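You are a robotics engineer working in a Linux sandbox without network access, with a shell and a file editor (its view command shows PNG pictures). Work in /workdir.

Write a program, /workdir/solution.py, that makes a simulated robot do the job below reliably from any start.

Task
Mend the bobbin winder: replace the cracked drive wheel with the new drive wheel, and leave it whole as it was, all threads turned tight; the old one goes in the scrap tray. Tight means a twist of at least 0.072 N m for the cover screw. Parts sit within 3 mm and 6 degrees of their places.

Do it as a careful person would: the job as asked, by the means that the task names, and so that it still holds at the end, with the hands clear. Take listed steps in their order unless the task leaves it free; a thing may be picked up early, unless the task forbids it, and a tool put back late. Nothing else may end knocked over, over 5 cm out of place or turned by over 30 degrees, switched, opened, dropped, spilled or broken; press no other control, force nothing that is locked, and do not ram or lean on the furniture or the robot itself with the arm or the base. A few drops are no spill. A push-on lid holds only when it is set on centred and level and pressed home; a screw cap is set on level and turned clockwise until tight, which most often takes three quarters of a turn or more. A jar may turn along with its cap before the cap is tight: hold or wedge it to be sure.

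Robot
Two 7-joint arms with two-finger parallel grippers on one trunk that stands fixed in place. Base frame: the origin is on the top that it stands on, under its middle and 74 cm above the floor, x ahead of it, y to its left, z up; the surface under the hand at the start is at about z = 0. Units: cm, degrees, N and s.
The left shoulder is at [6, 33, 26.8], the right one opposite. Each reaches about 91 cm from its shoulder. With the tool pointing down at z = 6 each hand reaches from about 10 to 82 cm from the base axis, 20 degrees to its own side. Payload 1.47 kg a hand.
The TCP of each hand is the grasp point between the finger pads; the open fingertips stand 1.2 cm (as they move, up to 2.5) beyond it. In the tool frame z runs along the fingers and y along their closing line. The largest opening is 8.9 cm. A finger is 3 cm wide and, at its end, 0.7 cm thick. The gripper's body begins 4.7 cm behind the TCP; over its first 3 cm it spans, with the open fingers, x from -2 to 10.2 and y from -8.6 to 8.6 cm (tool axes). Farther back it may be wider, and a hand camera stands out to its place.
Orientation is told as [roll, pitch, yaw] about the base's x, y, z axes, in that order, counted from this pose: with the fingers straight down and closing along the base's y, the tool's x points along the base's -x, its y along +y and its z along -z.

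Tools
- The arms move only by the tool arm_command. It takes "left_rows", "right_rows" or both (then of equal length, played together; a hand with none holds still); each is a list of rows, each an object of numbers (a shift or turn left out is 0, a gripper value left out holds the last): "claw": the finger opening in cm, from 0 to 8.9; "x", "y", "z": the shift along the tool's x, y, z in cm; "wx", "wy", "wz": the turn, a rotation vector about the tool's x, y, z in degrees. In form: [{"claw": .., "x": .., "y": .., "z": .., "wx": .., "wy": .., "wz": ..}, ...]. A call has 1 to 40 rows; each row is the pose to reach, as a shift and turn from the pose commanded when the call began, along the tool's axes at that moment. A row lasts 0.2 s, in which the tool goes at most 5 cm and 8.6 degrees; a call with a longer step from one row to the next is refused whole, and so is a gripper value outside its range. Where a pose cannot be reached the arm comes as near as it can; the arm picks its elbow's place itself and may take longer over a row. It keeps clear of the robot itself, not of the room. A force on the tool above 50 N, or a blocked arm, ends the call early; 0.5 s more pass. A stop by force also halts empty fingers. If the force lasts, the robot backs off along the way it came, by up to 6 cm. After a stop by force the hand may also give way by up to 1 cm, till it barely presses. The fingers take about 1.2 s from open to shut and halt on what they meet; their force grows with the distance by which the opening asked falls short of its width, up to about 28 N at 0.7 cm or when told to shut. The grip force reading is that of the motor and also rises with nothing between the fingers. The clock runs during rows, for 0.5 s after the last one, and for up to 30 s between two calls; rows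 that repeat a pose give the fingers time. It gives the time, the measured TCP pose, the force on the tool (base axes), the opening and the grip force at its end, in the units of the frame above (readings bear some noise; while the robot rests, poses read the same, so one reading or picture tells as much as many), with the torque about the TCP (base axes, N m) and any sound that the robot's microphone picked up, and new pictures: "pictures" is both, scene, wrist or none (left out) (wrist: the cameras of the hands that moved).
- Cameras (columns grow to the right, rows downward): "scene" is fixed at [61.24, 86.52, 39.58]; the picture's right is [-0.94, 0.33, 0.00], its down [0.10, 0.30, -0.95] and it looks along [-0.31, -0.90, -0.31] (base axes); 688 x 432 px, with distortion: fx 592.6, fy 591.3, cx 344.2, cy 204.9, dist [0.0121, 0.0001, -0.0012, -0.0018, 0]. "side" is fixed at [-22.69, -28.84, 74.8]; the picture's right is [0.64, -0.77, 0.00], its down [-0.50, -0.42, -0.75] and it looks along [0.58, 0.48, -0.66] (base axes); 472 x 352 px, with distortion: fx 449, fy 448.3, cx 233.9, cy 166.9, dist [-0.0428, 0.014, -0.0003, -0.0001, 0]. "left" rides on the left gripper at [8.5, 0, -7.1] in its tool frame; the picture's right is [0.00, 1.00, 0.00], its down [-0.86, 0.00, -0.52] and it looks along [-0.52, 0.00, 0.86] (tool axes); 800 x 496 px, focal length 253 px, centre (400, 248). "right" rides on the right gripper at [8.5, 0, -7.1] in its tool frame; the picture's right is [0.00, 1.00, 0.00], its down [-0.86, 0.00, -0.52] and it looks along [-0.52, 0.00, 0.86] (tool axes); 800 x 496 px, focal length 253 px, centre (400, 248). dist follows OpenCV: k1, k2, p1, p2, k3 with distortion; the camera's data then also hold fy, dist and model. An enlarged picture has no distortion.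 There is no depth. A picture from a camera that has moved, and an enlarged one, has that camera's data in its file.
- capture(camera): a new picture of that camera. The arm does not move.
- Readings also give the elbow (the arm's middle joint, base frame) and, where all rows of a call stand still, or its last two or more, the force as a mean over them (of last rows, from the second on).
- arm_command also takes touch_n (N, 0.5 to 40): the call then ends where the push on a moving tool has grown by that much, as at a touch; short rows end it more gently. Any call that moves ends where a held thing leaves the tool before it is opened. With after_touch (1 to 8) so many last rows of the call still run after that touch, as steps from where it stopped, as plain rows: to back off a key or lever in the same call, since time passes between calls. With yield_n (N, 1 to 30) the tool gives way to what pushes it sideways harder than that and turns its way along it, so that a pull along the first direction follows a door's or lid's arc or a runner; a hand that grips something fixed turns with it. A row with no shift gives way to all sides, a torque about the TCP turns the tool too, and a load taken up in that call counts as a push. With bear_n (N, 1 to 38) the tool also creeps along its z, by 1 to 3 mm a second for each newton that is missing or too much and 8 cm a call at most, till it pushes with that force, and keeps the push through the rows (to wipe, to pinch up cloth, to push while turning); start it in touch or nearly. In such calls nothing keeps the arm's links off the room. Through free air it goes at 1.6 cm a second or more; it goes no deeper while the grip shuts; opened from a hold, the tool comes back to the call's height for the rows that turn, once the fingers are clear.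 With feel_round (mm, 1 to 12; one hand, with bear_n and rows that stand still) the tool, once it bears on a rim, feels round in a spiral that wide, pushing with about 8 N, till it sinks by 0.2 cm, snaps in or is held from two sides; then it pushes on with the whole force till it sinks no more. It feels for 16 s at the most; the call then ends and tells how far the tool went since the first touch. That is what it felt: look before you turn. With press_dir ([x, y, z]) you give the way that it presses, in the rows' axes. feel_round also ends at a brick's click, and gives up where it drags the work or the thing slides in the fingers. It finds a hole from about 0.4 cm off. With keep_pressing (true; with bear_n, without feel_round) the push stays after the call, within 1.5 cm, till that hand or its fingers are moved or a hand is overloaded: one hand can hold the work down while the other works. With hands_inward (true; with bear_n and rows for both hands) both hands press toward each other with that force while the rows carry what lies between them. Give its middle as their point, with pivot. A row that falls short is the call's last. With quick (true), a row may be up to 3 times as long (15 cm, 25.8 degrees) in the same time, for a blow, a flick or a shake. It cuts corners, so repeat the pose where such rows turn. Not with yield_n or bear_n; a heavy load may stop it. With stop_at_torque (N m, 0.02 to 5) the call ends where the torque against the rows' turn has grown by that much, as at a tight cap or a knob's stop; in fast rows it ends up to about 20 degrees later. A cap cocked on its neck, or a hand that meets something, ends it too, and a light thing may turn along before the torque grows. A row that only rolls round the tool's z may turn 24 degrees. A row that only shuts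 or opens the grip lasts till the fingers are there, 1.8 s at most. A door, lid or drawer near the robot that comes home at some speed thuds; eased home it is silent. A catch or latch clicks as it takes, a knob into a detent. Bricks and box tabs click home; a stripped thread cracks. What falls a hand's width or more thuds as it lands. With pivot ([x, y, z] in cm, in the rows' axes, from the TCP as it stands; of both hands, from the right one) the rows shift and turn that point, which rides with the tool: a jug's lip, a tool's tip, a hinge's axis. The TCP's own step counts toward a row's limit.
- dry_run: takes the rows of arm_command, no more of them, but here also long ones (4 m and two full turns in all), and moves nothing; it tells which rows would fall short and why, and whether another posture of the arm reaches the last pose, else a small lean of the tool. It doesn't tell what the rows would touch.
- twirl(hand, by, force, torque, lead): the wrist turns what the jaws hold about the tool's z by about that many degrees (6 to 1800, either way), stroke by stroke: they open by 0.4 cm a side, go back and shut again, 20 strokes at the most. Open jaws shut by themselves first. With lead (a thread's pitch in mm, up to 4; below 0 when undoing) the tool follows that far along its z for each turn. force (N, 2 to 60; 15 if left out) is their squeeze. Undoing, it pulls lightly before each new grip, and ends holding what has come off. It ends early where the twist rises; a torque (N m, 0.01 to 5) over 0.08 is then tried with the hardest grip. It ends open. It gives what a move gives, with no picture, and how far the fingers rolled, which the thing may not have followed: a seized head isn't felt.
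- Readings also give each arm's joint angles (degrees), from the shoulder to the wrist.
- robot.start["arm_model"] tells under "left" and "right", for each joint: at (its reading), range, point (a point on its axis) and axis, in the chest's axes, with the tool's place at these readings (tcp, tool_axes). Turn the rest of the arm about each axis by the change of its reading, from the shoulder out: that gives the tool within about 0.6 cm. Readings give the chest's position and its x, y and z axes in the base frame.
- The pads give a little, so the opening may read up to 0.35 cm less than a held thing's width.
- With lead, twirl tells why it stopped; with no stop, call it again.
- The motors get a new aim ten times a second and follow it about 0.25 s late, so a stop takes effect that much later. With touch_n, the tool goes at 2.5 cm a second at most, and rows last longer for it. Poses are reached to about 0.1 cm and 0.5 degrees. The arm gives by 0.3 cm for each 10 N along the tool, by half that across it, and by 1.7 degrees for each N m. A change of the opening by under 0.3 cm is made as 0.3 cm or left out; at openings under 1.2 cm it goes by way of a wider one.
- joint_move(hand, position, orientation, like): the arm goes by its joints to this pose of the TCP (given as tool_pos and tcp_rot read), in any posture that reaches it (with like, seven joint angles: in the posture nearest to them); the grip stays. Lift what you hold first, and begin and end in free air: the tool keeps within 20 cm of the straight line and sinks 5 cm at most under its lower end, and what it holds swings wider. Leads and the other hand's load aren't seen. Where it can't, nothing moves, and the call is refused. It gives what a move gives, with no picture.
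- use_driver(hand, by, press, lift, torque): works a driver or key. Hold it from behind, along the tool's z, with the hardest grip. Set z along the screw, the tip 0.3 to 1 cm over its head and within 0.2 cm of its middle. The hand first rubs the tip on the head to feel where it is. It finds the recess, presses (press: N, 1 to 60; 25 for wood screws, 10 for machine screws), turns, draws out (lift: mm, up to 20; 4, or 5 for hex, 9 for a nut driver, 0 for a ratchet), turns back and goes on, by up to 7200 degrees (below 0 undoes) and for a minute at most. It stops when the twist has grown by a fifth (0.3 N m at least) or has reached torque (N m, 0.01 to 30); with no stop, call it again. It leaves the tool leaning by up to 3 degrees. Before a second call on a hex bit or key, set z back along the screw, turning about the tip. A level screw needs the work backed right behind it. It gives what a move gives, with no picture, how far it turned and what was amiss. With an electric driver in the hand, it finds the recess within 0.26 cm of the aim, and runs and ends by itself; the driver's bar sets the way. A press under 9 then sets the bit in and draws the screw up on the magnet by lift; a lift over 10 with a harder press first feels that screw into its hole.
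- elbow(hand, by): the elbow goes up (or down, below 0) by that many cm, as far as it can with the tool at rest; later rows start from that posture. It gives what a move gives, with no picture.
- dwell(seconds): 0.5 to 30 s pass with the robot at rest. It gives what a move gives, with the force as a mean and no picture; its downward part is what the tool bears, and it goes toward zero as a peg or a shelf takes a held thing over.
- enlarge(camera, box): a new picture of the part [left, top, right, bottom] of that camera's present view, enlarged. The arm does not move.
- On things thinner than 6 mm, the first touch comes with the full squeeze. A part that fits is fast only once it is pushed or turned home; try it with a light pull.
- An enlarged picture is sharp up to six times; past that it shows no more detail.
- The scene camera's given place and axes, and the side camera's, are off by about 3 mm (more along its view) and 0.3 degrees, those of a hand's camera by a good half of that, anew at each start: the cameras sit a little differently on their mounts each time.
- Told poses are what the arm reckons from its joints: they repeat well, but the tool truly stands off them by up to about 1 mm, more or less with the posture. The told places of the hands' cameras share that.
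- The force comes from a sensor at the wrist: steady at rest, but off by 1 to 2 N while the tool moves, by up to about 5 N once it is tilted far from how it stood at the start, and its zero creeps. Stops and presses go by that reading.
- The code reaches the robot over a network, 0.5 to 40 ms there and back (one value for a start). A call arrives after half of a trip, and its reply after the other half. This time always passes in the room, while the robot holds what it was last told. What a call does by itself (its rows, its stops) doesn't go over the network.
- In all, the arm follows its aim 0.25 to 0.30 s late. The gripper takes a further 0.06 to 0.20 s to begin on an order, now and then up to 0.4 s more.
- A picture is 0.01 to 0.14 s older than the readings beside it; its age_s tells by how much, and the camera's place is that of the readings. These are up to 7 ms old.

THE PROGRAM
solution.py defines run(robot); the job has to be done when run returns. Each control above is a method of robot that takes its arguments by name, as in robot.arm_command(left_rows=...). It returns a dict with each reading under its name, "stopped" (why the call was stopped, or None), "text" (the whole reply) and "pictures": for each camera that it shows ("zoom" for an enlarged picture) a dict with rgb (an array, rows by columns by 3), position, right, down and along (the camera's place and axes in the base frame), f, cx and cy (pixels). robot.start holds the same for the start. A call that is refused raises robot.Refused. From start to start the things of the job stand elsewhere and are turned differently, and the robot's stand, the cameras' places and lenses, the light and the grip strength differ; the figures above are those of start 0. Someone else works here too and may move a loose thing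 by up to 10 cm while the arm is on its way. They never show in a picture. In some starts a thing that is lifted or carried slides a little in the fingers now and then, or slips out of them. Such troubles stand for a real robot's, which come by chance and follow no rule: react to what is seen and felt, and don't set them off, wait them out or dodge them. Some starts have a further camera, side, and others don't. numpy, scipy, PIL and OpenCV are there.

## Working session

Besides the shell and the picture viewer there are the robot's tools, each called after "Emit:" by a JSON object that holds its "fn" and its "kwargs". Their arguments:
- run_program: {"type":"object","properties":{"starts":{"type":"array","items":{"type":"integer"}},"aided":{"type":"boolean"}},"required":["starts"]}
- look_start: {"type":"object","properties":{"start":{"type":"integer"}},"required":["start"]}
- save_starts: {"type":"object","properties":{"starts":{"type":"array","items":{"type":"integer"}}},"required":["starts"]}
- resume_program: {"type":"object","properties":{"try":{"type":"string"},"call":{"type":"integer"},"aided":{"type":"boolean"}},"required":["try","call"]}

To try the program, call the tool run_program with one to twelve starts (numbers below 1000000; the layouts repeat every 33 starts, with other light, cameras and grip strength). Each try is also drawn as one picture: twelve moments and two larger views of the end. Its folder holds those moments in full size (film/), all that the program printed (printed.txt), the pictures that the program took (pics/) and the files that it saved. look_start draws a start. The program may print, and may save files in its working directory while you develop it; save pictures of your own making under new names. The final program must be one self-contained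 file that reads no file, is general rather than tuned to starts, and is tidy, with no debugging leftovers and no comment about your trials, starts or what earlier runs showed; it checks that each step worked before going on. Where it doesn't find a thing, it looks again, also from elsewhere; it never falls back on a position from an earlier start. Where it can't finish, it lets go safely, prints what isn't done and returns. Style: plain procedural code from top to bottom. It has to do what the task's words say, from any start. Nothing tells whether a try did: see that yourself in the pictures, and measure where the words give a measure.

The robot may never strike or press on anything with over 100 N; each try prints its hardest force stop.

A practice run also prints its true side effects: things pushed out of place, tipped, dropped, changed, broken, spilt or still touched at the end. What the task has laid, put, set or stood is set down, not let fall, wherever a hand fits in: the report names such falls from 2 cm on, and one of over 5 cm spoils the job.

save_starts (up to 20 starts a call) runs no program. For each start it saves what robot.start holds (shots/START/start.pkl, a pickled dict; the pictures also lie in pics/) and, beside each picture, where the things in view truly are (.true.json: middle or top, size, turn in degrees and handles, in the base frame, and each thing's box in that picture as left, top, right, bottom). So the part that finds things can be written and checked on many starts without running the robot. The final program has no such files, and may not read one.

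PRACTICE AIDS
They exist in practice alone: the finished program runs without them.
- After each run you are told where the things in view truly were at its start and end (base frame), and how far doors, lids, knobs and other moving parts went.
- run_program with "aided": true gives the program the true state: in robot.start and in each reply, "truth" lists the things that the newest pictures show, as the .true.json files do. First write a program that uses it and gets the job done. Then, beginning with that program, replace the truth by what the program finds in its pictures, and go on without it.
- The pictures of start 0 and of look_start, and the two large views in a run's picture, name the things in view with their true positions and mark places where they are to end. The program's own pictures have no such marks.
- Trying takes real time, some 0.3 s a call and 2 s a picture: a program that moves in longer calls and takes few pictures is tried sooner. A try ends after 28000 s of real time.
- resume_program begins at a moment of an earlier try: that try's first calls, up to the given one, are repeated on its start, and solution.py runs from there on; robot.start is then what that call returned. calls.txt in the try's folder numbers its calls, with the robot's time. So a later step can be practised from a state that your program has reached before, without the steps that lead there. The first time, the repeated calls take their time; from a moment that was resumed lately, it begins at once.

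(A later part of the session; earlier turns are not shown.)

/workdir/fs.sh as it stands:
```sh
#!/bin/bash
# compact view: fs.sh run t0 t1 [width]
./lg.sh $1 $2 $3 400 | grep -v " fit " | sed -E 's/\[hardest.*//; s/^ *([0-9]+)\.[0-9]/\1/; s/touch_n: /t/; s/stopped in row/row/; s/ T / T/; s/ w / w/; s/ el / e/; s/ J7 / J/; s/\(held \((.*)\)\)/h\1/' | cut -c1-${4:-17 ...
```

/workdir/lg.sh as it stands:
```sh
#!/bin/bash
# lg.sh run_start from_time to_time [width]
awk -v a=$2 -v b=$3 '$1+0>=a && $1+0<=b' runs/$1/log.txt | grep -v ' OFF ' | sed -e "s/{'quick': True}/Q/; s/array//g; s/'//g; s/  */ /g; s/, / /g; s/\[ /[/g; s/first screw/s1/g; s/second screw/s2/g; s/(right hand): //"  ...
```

```bash
cd /workdir && ./fs.sh 044_start20 0 82 140 | grep -E " l |STEP|search" | head -40; echo -----; ./fs.sh 044_start21 280 310 200 | head -50; ls runs/044_start30
```

```text
0 #0 STEP None survey ()
0 #1 l 1 [38.13 51.49 33.94] [0.0 0.0 0.0] F [-0.1 0.1 -0.2] T0.01 w8.87 e56 J146 
3 #4 l 8 Q [33.71 48.93 40.01] [-0.1 12.3 -150.3] F [-0.2 0.4 -0.4] T-0.03 w8.87 e52 J9 
6 #9 search winder 001_wide 0.12 [43.69 20.75 0. ] 148
6 #9 search winder 002_wide 0.29 [13.57 9.46 0. ] -84
6 #9 search tray 001_wide 0.72 [29.48 24.73 0. ] 96
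6 #9 search tray 002_wide 0.56 [29.11 22.88 0. ] 96
6 #9 search stand 001_wide 0.65 [38.29 -23.72 0. ] -88
6 #9 search stand 002_wide 0.51 [37.91 -24.48 0. ] -88
6 #9 search new wheel 001_wide 0.13 [38.2 -17.2 0. ] 0
6 #9 search new wheel 002_wide 0.25 [18.8 -17.2 0. ] 0
6 #9 search leaflet 004_wide 0.76 [46. -4. 0.] -75
13 #11 l 4 Q [20.94 58.95 42.02] [0.1 12.1 -119.6] F [-0.2 0.1 0.1] T0.0 w0.0 e51 J18 
13 #11 STEP None calibrate ()
20 #26 STEP bobbin park ()
37 #45 STEP collar park ()
45 #59 l 11 Q [20.84 20.14 16.17] [-0.2 -45.1 -129.9] F [0.0 0.0 0.1] T0.05 w0.0 e54 J34 
46 #60 l 2 [15.66 14.12 12.64] [-0.1 -44.9 -130.4] F [-0.1 0.2 0.0] T0.05 w0.0 e53 J39 
48 #61 l 7 {t4} [15.67 14.13 11.17] [0.1 -45.0 -130.4] F [0.1 -0.2 1.5] T0.03 w0.0 e54 J36 row 7 (left hand): TOUCH 
50 #62 l 10 {bear_n: 30 keep_pressing: True} [15.72 14.13 11.12] [-0.3 -45.6 -130.3] F [-8.3 6.2 29.3] T-0.02 w0.0 e54 J36 
66 #75 l 1 [15.63 14.05 12.79] [0.2 -44.9 -130.4] F [-0.4 -0.1 0.1] T0.06 w0.0 e52 J39 h[13.73 10.1  18.3 ] 
67 #76 l 2 [20.86 20.22 16.19] [0.0 -45.2 -130.4] F [0.2 0.1 0.1] T0.04 w0.0 e54 J34 h[13.73 10.11 18.3 ] 
73 #80 l 11 Q [20.98 58.98 42.1] [0.3 12.1 -120.1] F [-1.0 -0.5 0.3] T0.0 w0.0 e51 J18 h[40.42 -20.63 25.37] 
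80 #88 STEP None undo (s1,)
-----
282 #189 r 15 Q [27.17 -20.39 17.59] [-0.4 -0.1 -152.6] F [0.1 0.0 0.4] T0.0 w3.36 e51 J-3 
282 #190 measured winder True [27.15 -20.39 0.03] -127.1 [3.3 3.3] [(in winder [25.3 -22.8 5.5] -128.0 0) (ive wheel [13.9 -39.6 1.1] 129.0 0) (eel cover [39.1 -55.3 1.5] 159.0 0) (bobbin [34.1 -7.4 0
284 #192 r 3 Q [27.18 -20.41 13.69] [-0.1 0.0 -152.2] F [0.1 -0.2 0.1] T-0.01 w3.36 e52 J-3 
285 #194 r 1 [27.18 -20.43 11.08] [0.0 -0.1 -152.2] F [0.0 -0.7 0.2] T-0.01 w3.36 e53 J-3 
286 #195 r 4 {t5} [27.2 -20.45 9.54] [0.0 0.0 -152.2] F [-0.1 0.1 0.4] T-0.01 w3.36 e54 J-3 
287 #196 r 1 [27.2 -20.42 9.53] [0.0 0.0 -152.2] F [-0.2 0.0 0.3] T-0.01 w1.64 e54 J-3 
291 #197 r 13 {t12} [27.18 -20.44 15.9] [0.0 0.0 -152.2] F [0.0 -0.2 -0.2] T-0.01 w1.64 e52 J-3 h[27.12 -20.41 12.22] 
294 #200 r 7 Q [21.19 -0.14 18.13] [-0.2 -0.1 -120.4] F [0.1 0.2 0.0] T-0.01 w1.64 e56 J-3 h[21.11 -0.14 14.45] 
294 #201 search tray 022_wide 0.76 [20.61 -0.02 0. ] 126
297 #203 r 4 Q [20.75 0.02 6.32] [0.0 0.1 -119.9] F [-0.1 -0.2 0.0] T-0.01 w1.64 e56 J4 h[20.69 0.02 2.64] 
299 #205 r 11 {t3} [20.71 0.02 4.12] [0.0 0.1 -119.9] F [-0.1 0.2 0.7] T-0.01 w1.64 e56 J8 h[20.65 0.02 0.44] row 11 TOUCH 
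300 #206 r 1 [20.71 0.02 4.11] [0.0 0.1 -119.9] F [-0.1 -0.3 0.3] T-0.01 w3.4 e56 J8 
301 #207 r 2 [20.68 -0.02 9.13] [0.0 0.2 -119.9] F [-0.1 -0.2 0.0] T-0.01 w3.4 e56 J1 
301 #208 STEP new wheel seat ()
301 #209 unreachable [(r 21)] [13.4 -39.8 3.6] -240 (row 18: the arm would meet the robots body; short by 2.9 cm and 0.0 degrees; no clear po
301 #210 unreachable [(r 21)] [13.4 -39.8 3.6] -260 (row 18: the arm would meet the robots body; short by 1.6 cm and 0.0 degrees; no clear po
301 #211 unreachable [(r 21)] [13.4 -39.8 3.6] -180 (row 18: the arm would meet the robots body; short by 2.5 cm and 0.0 degrees; no clear po
301 #212 unreachable [(r 21)] [13.4 -39.8 3.6] 80 (row 18: the arm would meet the robots body; short by 2.8 cm and 0.0 degrees; no clear po
301 #213 unreachable [(r 21)] [13.4 -39.8 3.6] -160 (row 18: the arm would meet the robots body; short by 2.6 cm and 0.0 degrees; no clear po
301 #214 unreachable [(r 21)] [13.4 -39.8 3.6] 60 (row 18: the arm would meet the robots body; short by 3.5 cm and 0.0 degrees; no clear po
301 #215 unreachable [(r 21)] [13.4 -39.8 3.6] -140 (row 18: the arm would meet the robots body; short by 4.1 cm and 0.0 degrees; no clear po
301 #216 unreachable [(r 21)] [13.4 -39.8 3.6] 40 (row 18: the arm would meet the robots body; short by 3.2 cm and 0.0 degrees; no clear po
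301 #217 unreachable [(r 21)] [13.4 -39.8 3.6] -120 (row 18: the arm would meet the robots body; short by 4.2 cm and 0.0 degrees; no clear po
301 #218 unreachable [(r 21)] [13.4 -39.8 3.6] 20 (row 18: the arm would meet the robots body; short by 2.3 cm and 0.0 degrees; no clear po
301 #219 unreachable [(r 21)] [13.4 -39.8 3.6] -100 (row 18: the arm would meet the robots body; short by 3.2 cm and 0.0 degrees; no clear po
301 #220 unreachable [(r 21)] [13.4 -39.8 3.6] 0 (row 18: the arm would meet the robots body; short by 3.5 cm and 0.0 degrees; no clear po
301 #221 unreachable [(r 21)] [13.4 -39.8 3.6] -80 (row 18: the arm would meet the robots body; short by 2.8 cm and 0.0 degrees; no clear po
301 #222 unreachable [(r 22)] [13.4 -39.8 3.6] -20 (row 18: the arm would meet the robots body; short by 2.3 cm and 0.0 degrees; no clear po
301 #223 unreachable [(r 21)] [13.4 -39.8 3.6] -60 (row 17: the arm would meet the robots body; short by 3.1 cm and 0.0 degrees; no clear po
301 #224 unreachable [(r 21)] [13.53 -39.91 3.86] -220 (row 18: the arm would meet the robots body; short by 4.4 cm and 0.0 degrees; no clear po
301 #225 unreachable [(r 21)] [13.32 -39.66 3.86] -240 (row 18: the arm would meet the robots body; short by 1.0 cm and 0.0 degrees; no clear po
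301 #226 unreachable [(r 21)] [13.48 -39.94 3.86] -240 (row 18: the arm would meet the robots body; short by 4.3 cm and 0.0 degrees; no clear po
301 #227 unreachable [(r 21)] [13.55 -39.86 3.86] -200 (row 18: the arm would meet the robots body; short by 4.6 cm and 0.0 degrees; no clear po
301 #228 unreachable [(r 21)] [13.37 -39.64 3.86] -260 (row 18: the arm would meet the robots body; short by 0.6 cm and 0.0 degrees; no clear po
301 #229 unreachable [(r 21)] [13.43 -39.96 3.86] -260 (row 18: the arm would meet the robots body; short by 2.9 cm and 0.0 degrees; no clear po
301 #230 unreachable [(r 21)] [13.24 -39.8 3.86] -180 (row 18: the arm would meet the robots body; short by 1.2 cm and 0.0 degrees; no clear po
301 #231 unreachable [(r 21)] [13.56 -39.8 3.86] -180 (row 18: the arm would meet the robots body; short by 3.3 cm and 0.0 degrees; no clear po
301 #232 unreachable [(r 21)] [13.43 -39.64 3.86] 80 (row 18: the arm would meet the robots body; short by 1.9 cm and 0.0 degrees; no clear po
301 #233 unreachable [(r 21)] [13.37 -39.96 3.86] 80 (row 18: the arm would meet the robots body; short by 3.3 cm and 0.0 degrees; no clear po
301 #234 unreachable [(r 21)] [13.25 -39.86 3.86] -160 (row 18: the arm would meet the robots body; short by 1.9 cm and 0.0 degrees; no clear po
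301 #235 unreachable [(r 21)] [13.55 -39.74 3.86] -160 (row 18: the arm would meet the robots body; short by 3.3 cm and 0.0 degrees; no clear po
301 #236 unreachable [(r 21)] [13.48 -39.66 3.86] 60 (row 18: the arm would meet the robots body; short by 3.4 cm and 0.0 degrees; no clear po
301 #237 unreachable [(r 21)] [13.32 -39.94 3.86] 60 (row 18: the arm would meet the robots body; short by 3.8 cm and 0.0 degrees; no clear po
301 #238 unreachable [(r 21)] [13.27 -39.91 3.86] -140 (row 18: the arm would meet the robots body; short by 3.9 cm and 0.0 degrees; no clear po
301 #239 unreachable [(r 21)] [13.53 -39.69 3.86] -140 (row 18: the arm would meet the robots body; short by 4.1 cm and 0.0 degrees; no clear po
301 #240 unreachable [(r 21)] [13.53 -39.69 3.86] 40 (row 18: the arm would meet the robots body; short by 3.2 cm and 0.0 degrees; no clear po
301 #241 unreachable [(r 21)] [13.27 -39.91 3.86] 40 (row 18: the arm would meet the robots body; short by 2.9 cm and 0.0 degrees; no clear po
301 #242 unreachable [(r 21)] [13.32 -39.94 3.86] -120 (row 18: the arm would meet the robots body; short by 4.4 cm and 0.0 degrees; no clear po
301 #243 unreachable [(r 21)] [13.48 -39.66 3.86] -120 (row 18: the arm would meet the robots body; short by 2.3 cm and 0.0 degrees; no clear po
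301 #244 unreachable [(r 21)] [13.55 -39.74 3.86] 20 (row 18: the arm would meet the robots body; short by 3.2 cm and 0.0 degrees; no clear po
001_wide.pkl
002_wide.pkl
003_wide.pkl
004_wide.pkl
calls.txt
film
film.png
log.txt
pics
printed.txt
solution.py
step00.state
```

```bash
cd /workdir && cat survey.txt | cut -c1-220 | head -50; ls shots | wc -l; cat tsurvey.py; cat off2.py; cat pk.py
```

```text
== 0 ['scene', 'right', 'left', 'side'] [49.01, 40.58, 30.06] [46.29, -1.16, 34.13] [0.0, 0.0, 26.8] [61.24 86.52 39.58]
     bobbin winder [18.6, 1.2, 5.5] [20.0, 12.0, 11.0] -88.0
     new drive wheel [41.3, 9.1, 1.1] [4.4, 4.4, 2.1] -4.0
     wheel cover [18.5, 4.2, 6.9] [10.8, 5.8, 2.9] -88.0
     bobbin [18.5, 4.2, 10.0] [2.6, 2.4, 1.1] -88.0
     cover screw [18.4, 8.6, 8.0] [0.9, 0.9, 1.6] -88.0
     bobbin collar [18.5, 4.2, 9.0] [3.0, 2.9, 0.9] -88.0
     scrap [35.8, 27.7, 0.4] [10.4, 8.4] -109.0
     leaflet [56.7, 11.9, 13.3] [42.0, 19.3, 26.5] -93.0
     scrap tray [35.8, 27.7, 1.1] [11.0, 9.0, 2.2] -109.0
     cross screwdriver [34.1, -24.1, 7.8] [2.6, 2.6, 14.6] -90.0
== 1 ['scene', 'right', 'left', 'side'] [45.46, -9.01, 28.12] [38.78, -51.06, 34.9] [0.01, -0.01, 26.8] [-44.71   3.41  46.99]
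     bobbin winder [31.4, -21.0, 5.5] [20.0, 12.0, 11.0] -55.0
     new drive wheel [36.6, -41.3, 1.1] [4.4, 4.4, 2.1] -155.0
     wheel cover [29.7, -18.5, 6.9] [10.8, 5.8, 2.9] -55.0
     bobbin [29.7, -18.5, 10.0] [2.6, 2.4, 1.1] -55.0
     cover screw [32.2, -22.1, 8.0] [0.9, 0.9, 1.6] -55.0
     bobbin collar [29.7, -18.5, 9.0] [3.0, 2.9, 0.9] -55.0
     scrap [11.2, -7.8, 0.4] [10.4, 8.4] -83.0
     leaflet [57.1, -1.5, 13.3] [42.0, 19.3, 26.5] -51.0
     cross screwdriver [53.9, -33.4, 7.8] [2.6, 2.6, 14.6] -47.0
     scrap tray [11.2, -7.8, 1.1] [11.0, 9.0, 2.2] -83.0
== 2 ['scene', 'right', 'left', 'side'] [38.47, -7.46, 36.23] [39.29, -50.61, 30.45] [0.0, -0.01, 26.81] [-54.61 -16.28  49.46]
     bobbin winder [14.2, -17.8, 5.5] [20.0, 12.0, 11.0] -50.0
     new drive wheel [24.4, -4.5, 1.1] [4.4, 4.4, 2.1] -119.0
     wheel cover [12.2, -15.5, 6.9] [10.8, 5.8, 2.9] -50.0
     bobbin [12.2, -15.5, 10.0] [2.6, 2.4, 1.1] -50.0
     cover screw [15.1, -18.9, 8.0] [0.9, 0.9, 1.6] -50.0
     bobbin collar [12.2, -15.5, 9.0] [3.0, 2.9, 0.9] -50.0
     scrap [16.5, 3.5, 0.4] [10.4, 8.4] -30.0
     cross screwdriver [49.2, -31.6, 7.8] [2.6, 2.6, 14.6] -45.0
     leaflet [49.7, 3.1, 13.3] [42.0, 19.3, 26.5] -35.0
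     scrap tray [16.5, 3.5, 1.1] [11.0, 9.0, 2.2] -30.0
== 3 ['scene', 'right', 'left', 'side'] [46.31, -0.38, 36.2] [46.16, -44.63, 34.39] [0.02, 0.0, 26.81] [-42.9  -15.94  51.73]
     bobbin winder [31.3, -11.2, 5.5] [20.0, 12.0, 11.0] -47.0
     new drive wheel [28.4, -32.7, 1.1] [4.4, 4.4, 2.1] 72.0
     wheel cover [29.2, -9.0, 6.9] [10.8, 5.8, 2.9] -47.0
     bobbin [29.2, -9.0, 10.0] [2.6, 2.4, 1.1] -47.0
     cover screw [32.2, -12.3, 8.0] [0.9, 0.9, 1.6] -47.0
     bobbin collar [29.2, -9.0, 9.0] [3.0, 2.9, 0.9] -47.0
     scrap [15.6, -16.6, 0.4] [10.4, 8.4] -53.0
     cross screwdriver [51.9, -30.0, 7.8] [2.6, 2.6, 14.6] -41.0
     leaflet [51.2, 4.9, 13.3] [42.0, 19.3, 26.5] -44.0
== 4 ['scene', 'right', 'left', 'side'] [46.25, -0.82, 31.52] [32.75, -43.79, 27.89] [0.0, 0.0, 26.79] [27.56 -1.12 97.1 ]
     bobbin winder [26.6, -24.9, 5.5] [20.0, 12.0, 11.0] 7.0
     new drive wheel [43.4, -45.5, 1.1] [4.4, 4.4, 2.1] -72.0
     wheel cover [23.6, -25.3, 6.9] [10.8, 5.8, 2.9] 7.0
     bobbin [23.6, -25.3, 10.0] [2.6, 2.4, 1.1] 7.0
     cover screw [28.0, -24.7, 8.0] [0.9, 0.9, 1.6] 7.0
     bobbin collar [23.6, -25.3, 9.0] [3.0, 2.9, 0.9] 7.0
32
exec(open('src/p1.py').read()+open('src/p2.py').read())
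import pickle,glob,time,sys
from col import truths
np.set_printoptions(precision=1,suppress=True,linewidth=200)
def true_pose(T,n):
    t=T[{'winder':'bobbin winder','tray':'scrap tray','block':'cross screwdriver','leaflet':'leaflet','new wheel':'new drive wheel'}[n]]
    R=spin(t['yaw']); c=at_height(t['centre'],0)
    return c+R@{'winder':[-3,0,0],'leaflet':[0,-9.65,0]}.get(n,[0,0,0]),t['yaw']
if __name__=='__main__':
  for s in [0,2,5,8,13,20,21,22,24,29,30,32]:
    T=truths(s); st=pickle.load(open(f'shots/{s}/start.pkl','rb'))
    pics=[dict(pickle.load(open(f'runs/013_start{s}/sv_{h}.pkl','rb')),hand=h) for h in('left','right')]
    p0=[dict(st['pictures'][h],hand=h) for h in('left','right')]
    t0=time.process_time(); out=f'{s:2d}'
    for n in['winder','tray','block','new wheel','leaflet']:
        res=[search(pics+p0,n,[30,-10],50)] if n=='leaflet' else [search([p],n,[28,-10],48) for p in pics]
        try: c,y=true_pose(T,n)
        except KeyError: c,y=np.array([5.8,-45.8,0]),0
        out+=f' |{n[:4]}'
        for sc,(p,R) in res: out+=f' {sc:.2f}:{span(p,c):.1f}'+(f',{wrap((heading(R[:,0])-y)*(2 if n=="tray" else 1))/(2 if n=="tray" else 1):.0f}' if n!='new wheel' else '')
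    print(out,round(time.process_time()-t0,1))
"""offline helpers for the dev layer's pkl files"""
import pickle, cv2, numpy as np, importlib.util, os, sys, glob
src=''.join(open(f'/workdir/src/p{i}.py').read() for i in (1,2,3,4))
import types; S=types.ModuleType('S'); exec(compile(src,'S','exec'),S.__dict__)
np.set_printoptions(precision=2, suppress=True, linewidth=200)
def load(f):
    p=pickle.load(open(f,'rb')); p['rgb']=cv2.imdecode(p['png'],1)
    S.where.clear(); S.where.update(p['where']); S.mount[:]=p['mount']; S.now.update(p['state']); S.mount_slack[:]=0
    return p
def overlay(p,names,changes=(),scale=1):
    im=cv2.resize(p['rgb'][...,::-1].copy(),None,fx=scale,fy=scale,interpolation=cv2.INTER_CUBIC)
    cam=S.camera(p); names=[n for n in names if n in S.SHAPE]
    if names:
        pts,_,_=S.outlines(names,cam['eye'],changes)
        solids=[s for n in S.where if n in S.SHAPE for s in S.SHAPE[n](*S.pose_of(n,changes))]
        ok=S.visible(solids+p['fingers'],pts,cam)
        for x,y in S.project(cam,pts[ok]): cv2.circle(im,(int(round((x+.5)*scale-.5)),int(round((y+.5)*scale-.5))),1,(255,0,255),-1)
    return im
def truth(p,key): return [t for t in p.get('truth') or [] if key in t['name'] and 'centre' in t]
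def sheet(ims,out,cols=2,w=640):
    ims=[cv2.resize(i,(w,int(i.shape[0]*w/i.shape[1])),interpolation=cv2.INTER_AREA) for i in ims]
    h=max(i.shape[0] for i in ims); ims=[cv2.copyMakeBorder(i,0,h-i.shape[0],0,0,0) for i in ims]
    while len(ims)%cols: ims.append(0*ims[0])
    cv2.imwrite(out,np.vstack([np.hstack(ims[i:i+cols]) for i in range(0,len(ims),cols)]))
import sys,pickle,cv2,numpy as np
ims=[]
for f in sys.argv[1:]:
    p=pickle.load(open('/workdir/runs/'+f+'.pkl','rb')); im=cv2.imdecode(p['png'],1)[...,::-1].copy()
    cv2.putText(im,f,(5,20),0,.6,(0,0,255),2); ims.append(im)
    print(f,[(t['name'][-6:],t['centre'],t['yaw'],t['tilt']) for t in p.get('truth') or [] if t['name'] in('cover screw','wheel cover')])
if len(ims)>1 and len(ims)%2: ims.append(0*ims[0])
out=ims[0] if len(ims)==1 else np.vstack([np.hstack(ims[i:i+2]) for i in range(0,len(ims),2)])
cv2.imwrite('/tmp/v.png',out)
```

```bash
cd /workdir && cat > lay.py <<'E'
import re,numpy as np
L={}
for line in open('survey.txt'):
    if line.startswith('=='):
        s=int(line.split()[1]); L[s]={}
        v=re.findall(r'\[([-\d., ]+)\]',line); L[s]['left']=eval('['+v[0]+']'); L[s]['right']=eval('['+v[1]+']')
    else:
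        m=re.match(r'\s+([a-z ]+) (\[.*?\]) (\[.*?\]) (\S+)',line)
        if m: L[s][m[1]]=(eval(m[2]),float(m[4]))
if __name__=='__main__':
  for s,d in L.items():
    o=f'{s:2d}'
    for k in ('wheel cover','new drive wheel','scrap','cross screwdriver','leaflet'):
        if k in d:
            p,y=d[k]; o+=f' |{k.split()[-1][:3]} {p[0]:3.0f},{p[1]:3.0f}'+(f' y{y:4.0f}' if k in('wheel cover','cross screwdriver','leaflet') else '')+(f' r{np.hypot(p[0]-6,p[1]+33):2.0f}' if k!='leaflet' else '')
        else: o+=' | none'
    print(o)
E
python3 lay.py; ./fs.sh 044_start21 301 302 230 | tail -42 | head -40 | cut -c18-160 | awk 'NR%3==0'
```

```text
 0 |cov  18,  4 y -88 r39 |whe  41,  9 r55 |scr  36, 28 r68 |scr  34,-24 y -90 r29 |lea  57, 12 y -93
 1 |cov  30,-18 y -55 r28 |whe  37,-41 r32 |scr  11, -8 r26 |scr  54,-33 y -47 r48 |lea  57, -2 y -51
 2 |cov  12,-16 y -50 r19 |whe  24, -4 r34 |scr  16,  4 r38 |scr  49,-32 y -45 r43 |lea  50,  3 y -35
 3 |cov  29, -9 y -47 r33 |whe  28,-33 r22 |scr  16,-17 r19 |scr  52,-30 y -41 r46 |lea  51,  5 y -44
 4 |cov  24,-25 y   7 r19 |whe  43,-46 r39 |scr  13, -6 r28 |scr  57,-31 y -41 r51 |lea  51, -2 y -37
 5 |cov  27,-14 y -23 r29 |whe  12,-41 r10 |scr  19,  5 r40 |scr  45,-35 y -52 r39 |lea  51, -1 y -58
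 6 |cov  28,-20 y  -6 r26 |whe  36,-40 r31 |scr  31,  3 r44 |scr  60,-30 y -39 r54 |lea  58,  4 y -38
 7 |cov  32,-13 y -24 r33 |whe  26,-37 r21 |scr  15, -1 r33 |scr  53,-34 y -51 r47 |lea  55, -2 y -44
 8 |cov  32,-17 y  -3 r30 |whe  38,-46 r35 |scr  17, -4 r31 |scr  51,-30 y -42 r45 |lea  47, 12 y -39
 9 |cov  19,-18 y -74 r20 |whe  33,-12 r34 |scr  28,  2 r41 |scr  52,-28 y -45 r46 |lea  57, -1 y -49
10 |cov  15,-18 y -49 r18 |whe  42,-38 r36 |scr  24, -6 r33 |scr  55,-31 y -40 r49 |lea  51,  3 y -59
11 |cov  35,-18 y -36 r32 |whe  47,-39 r41 |scr  19, -4 r31 |scr  54,-29 y -40 r48 |lea  49, -2 y -34
12 |cov  30,-13 y  -4 r31 |whe  40,-39 r35 |scr  16, -2 r33 |scr  52,-24 y -38 r47 |lea  52,  9 y -30
13 |cov  22,-13 y -83 r26 |whe  -0,-18 r16 |scr  13,  3 r36 |scr  25,-41 y -85 r21 |lea  45,-26 y -96
14 |cov  20, -8 y  -2 r28 |whe  27,-28 r21 |scr  11, 14 r47 |scr  42,-25 y -46 r37 |lea  45,  3 y -47
15 |cov  21,-24 y  11 r18 |whe  29,-45 r26 |scr   9,-11 r22 |scr  53,-30 y -38 r47 |lea  44,  8 y -54
16 |cov  20,-16 y -92 r22 |whe  35,-32 r29 |scr  27,  9 r47 |scr  50,-33 y -51 r44 |lea  55, -9 y -42
18 |cov  28,-21 y-105 r25 |whe  10,-16 r17 |scr  21, -3 r34 |scr  24,-47 y -89 r23 |lea  50,-18 y -90
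20 |cov  14, 10 y -82 r44 |whe  19,-17 r21 |scr  29, 25 r62 |scr  38,-24 y -85 r33 |lea  55, -2 y -74
21 |cov  27,-20 y-128 r25 |whe  14,-40 r10 |scr  21,  0 r36 |scr  24,-47 y -91 r23 |lea  50,-20 y -99
22 |cov  19,-15 y -63 r22 | none |scr  19,  3 r38 |scr  28,-45 y -84 r24 |lea  47,-11 y-103
23 |cov  30,-20 y -15 r27 |whe  30,-40 r25 |scr  15, -4 r31 |scr  52,-36 y -46 r46 |lea  50,  0 y -50
24 |cov  13, -2 y -84 r31 |whe  27,-42 r23 |scr  37, -9 r39 |scr  38,-43 y -84 r33 |lea  61,-13 y -94
25 |cov  26,-20 y -91 r24 |whe  41,-40 r36 |scr  15, -2 r32 |scr  51,-31 y -42 r45 |lea  51,-10 y -50
26 |cov  30,-12 y -64 r31 |whe  14,-12 r22 |scr  17,  8 r43 |scr  30,-42 y -84 r26 |lea  53, -9 y -83
27 |cov  31, -3 y -44 r39 |whe  13,-16 r19 |scr  14, 10 r44 |scr  52,-28 y -45 r46 |lea  56,  4 y -41
28 |cov  23,-14 y -64 r25 |whe  32,-35 r26 |scr  18,  7 r42 |scr  26,-45 y -88 r23 |lea  51, -9 y -95
29 |cov  20,-14 y -17 r24 |whe  17,-31 r11 |scr  12,  9 r43 |scr  50,-27 y -46 r44 |lea  51, -3 y -60
30 |cov  17,  2 y -48 r37 |whe   2,-14 r19 |scr  26, 25 r62 |scr  31,-20 y -85 r29 |lea  50, 13 y-100
31 |cov  24,-16 y -99 r24 |whe  28,-39 r23 |scr  15,  6 r40 |scr  48,-33 y -51 r42 |lea  49, -5 y -60
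32 |cov  24,-17 y -96 r24 |whe  45,-18 r42 |scr  23, 10 r46 |scr  52,-32 y -48 r46 |lea  59, -8 y -55
50 |cov  12,-18 y -25 r17 |whe  35,-14 r35 |scr  21,  5 r41 |scr  47,-30 y -51 r41 |lea  49,  4 y -55
ble [(r 21)] [13.24 -39.8 3.86] 0 (row 18: the arm would meet the robots body; short by 2.8 cm and 0.0 degrees; no clear po
ble [(r 22)] [13.55 -39.86 3.86] -20 (row 18: the arm would meet the robots body; short by 3.7 cm and 0.0 degrees; no clear po
ble [(r 21)] [13.48 -39.94 3.86] -60 (row 17: the arm would meet the robots body; short by 4.6 cm and 0.0 degrees; no clear po
ble [(r 21)] [13.13 -39.7 3.98] -200 (row 17: the arm would meet the robots body; short by 1.8 cm and 0.0 degrees; no clear po
ble [(r 21)] [13.11 -39.8 3.98] -180 (row 18: the arm would meet the robots body; short by 4.0 cm and 0.0 degrees; no clear po
ble [(r 21)] [13.13 -39.9 3.98] -160 (row 18: the arm would meet the robots body; short by 3.8 cm and 0.0 degrees; no clear po
ble [(r 21)] [13.18 -39.98 3.98] -140 (row 18: the arm would meet the robots body; short by 3.9 cm and 0.0 degrees; no clear po
ble [(r 21)] [13.26 -40.05 3.98] -120 (row 18: the arm would meet the robots body; short by 3.0 cm and 0.0 degrees; no clear po
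ble [(r 21)] [13.35 -40.08 3.98] -100 (row 18: the arm would meet the robots body; short by 1.3 cm and 0.0 degrees; no clear po
ble [(r 22)] [13.13 -39.7 3.98] -20 (row 18: the arm would meet the robots body; short by 3.7 cm and 0.0 degrees; no clear po
ble [(r 21)] [13.53 -40.52 4.01] -260 (row 20: the arm would meet the robots body; short by 5.8 cm and 0.0 degrees; no clear po
ble [(r 22)] [12.84 -40.27 4.01] 40 (row 19: the arm would meet the robots body; short by 3.1 cm and 0.0 degrees; no clear po
ble [(r 22)] [12.71 -39.55 4.01] -20 (row 17: the arm would meet the robots body; short by 2.4 cm and 0.0 degrees; no clear po
```

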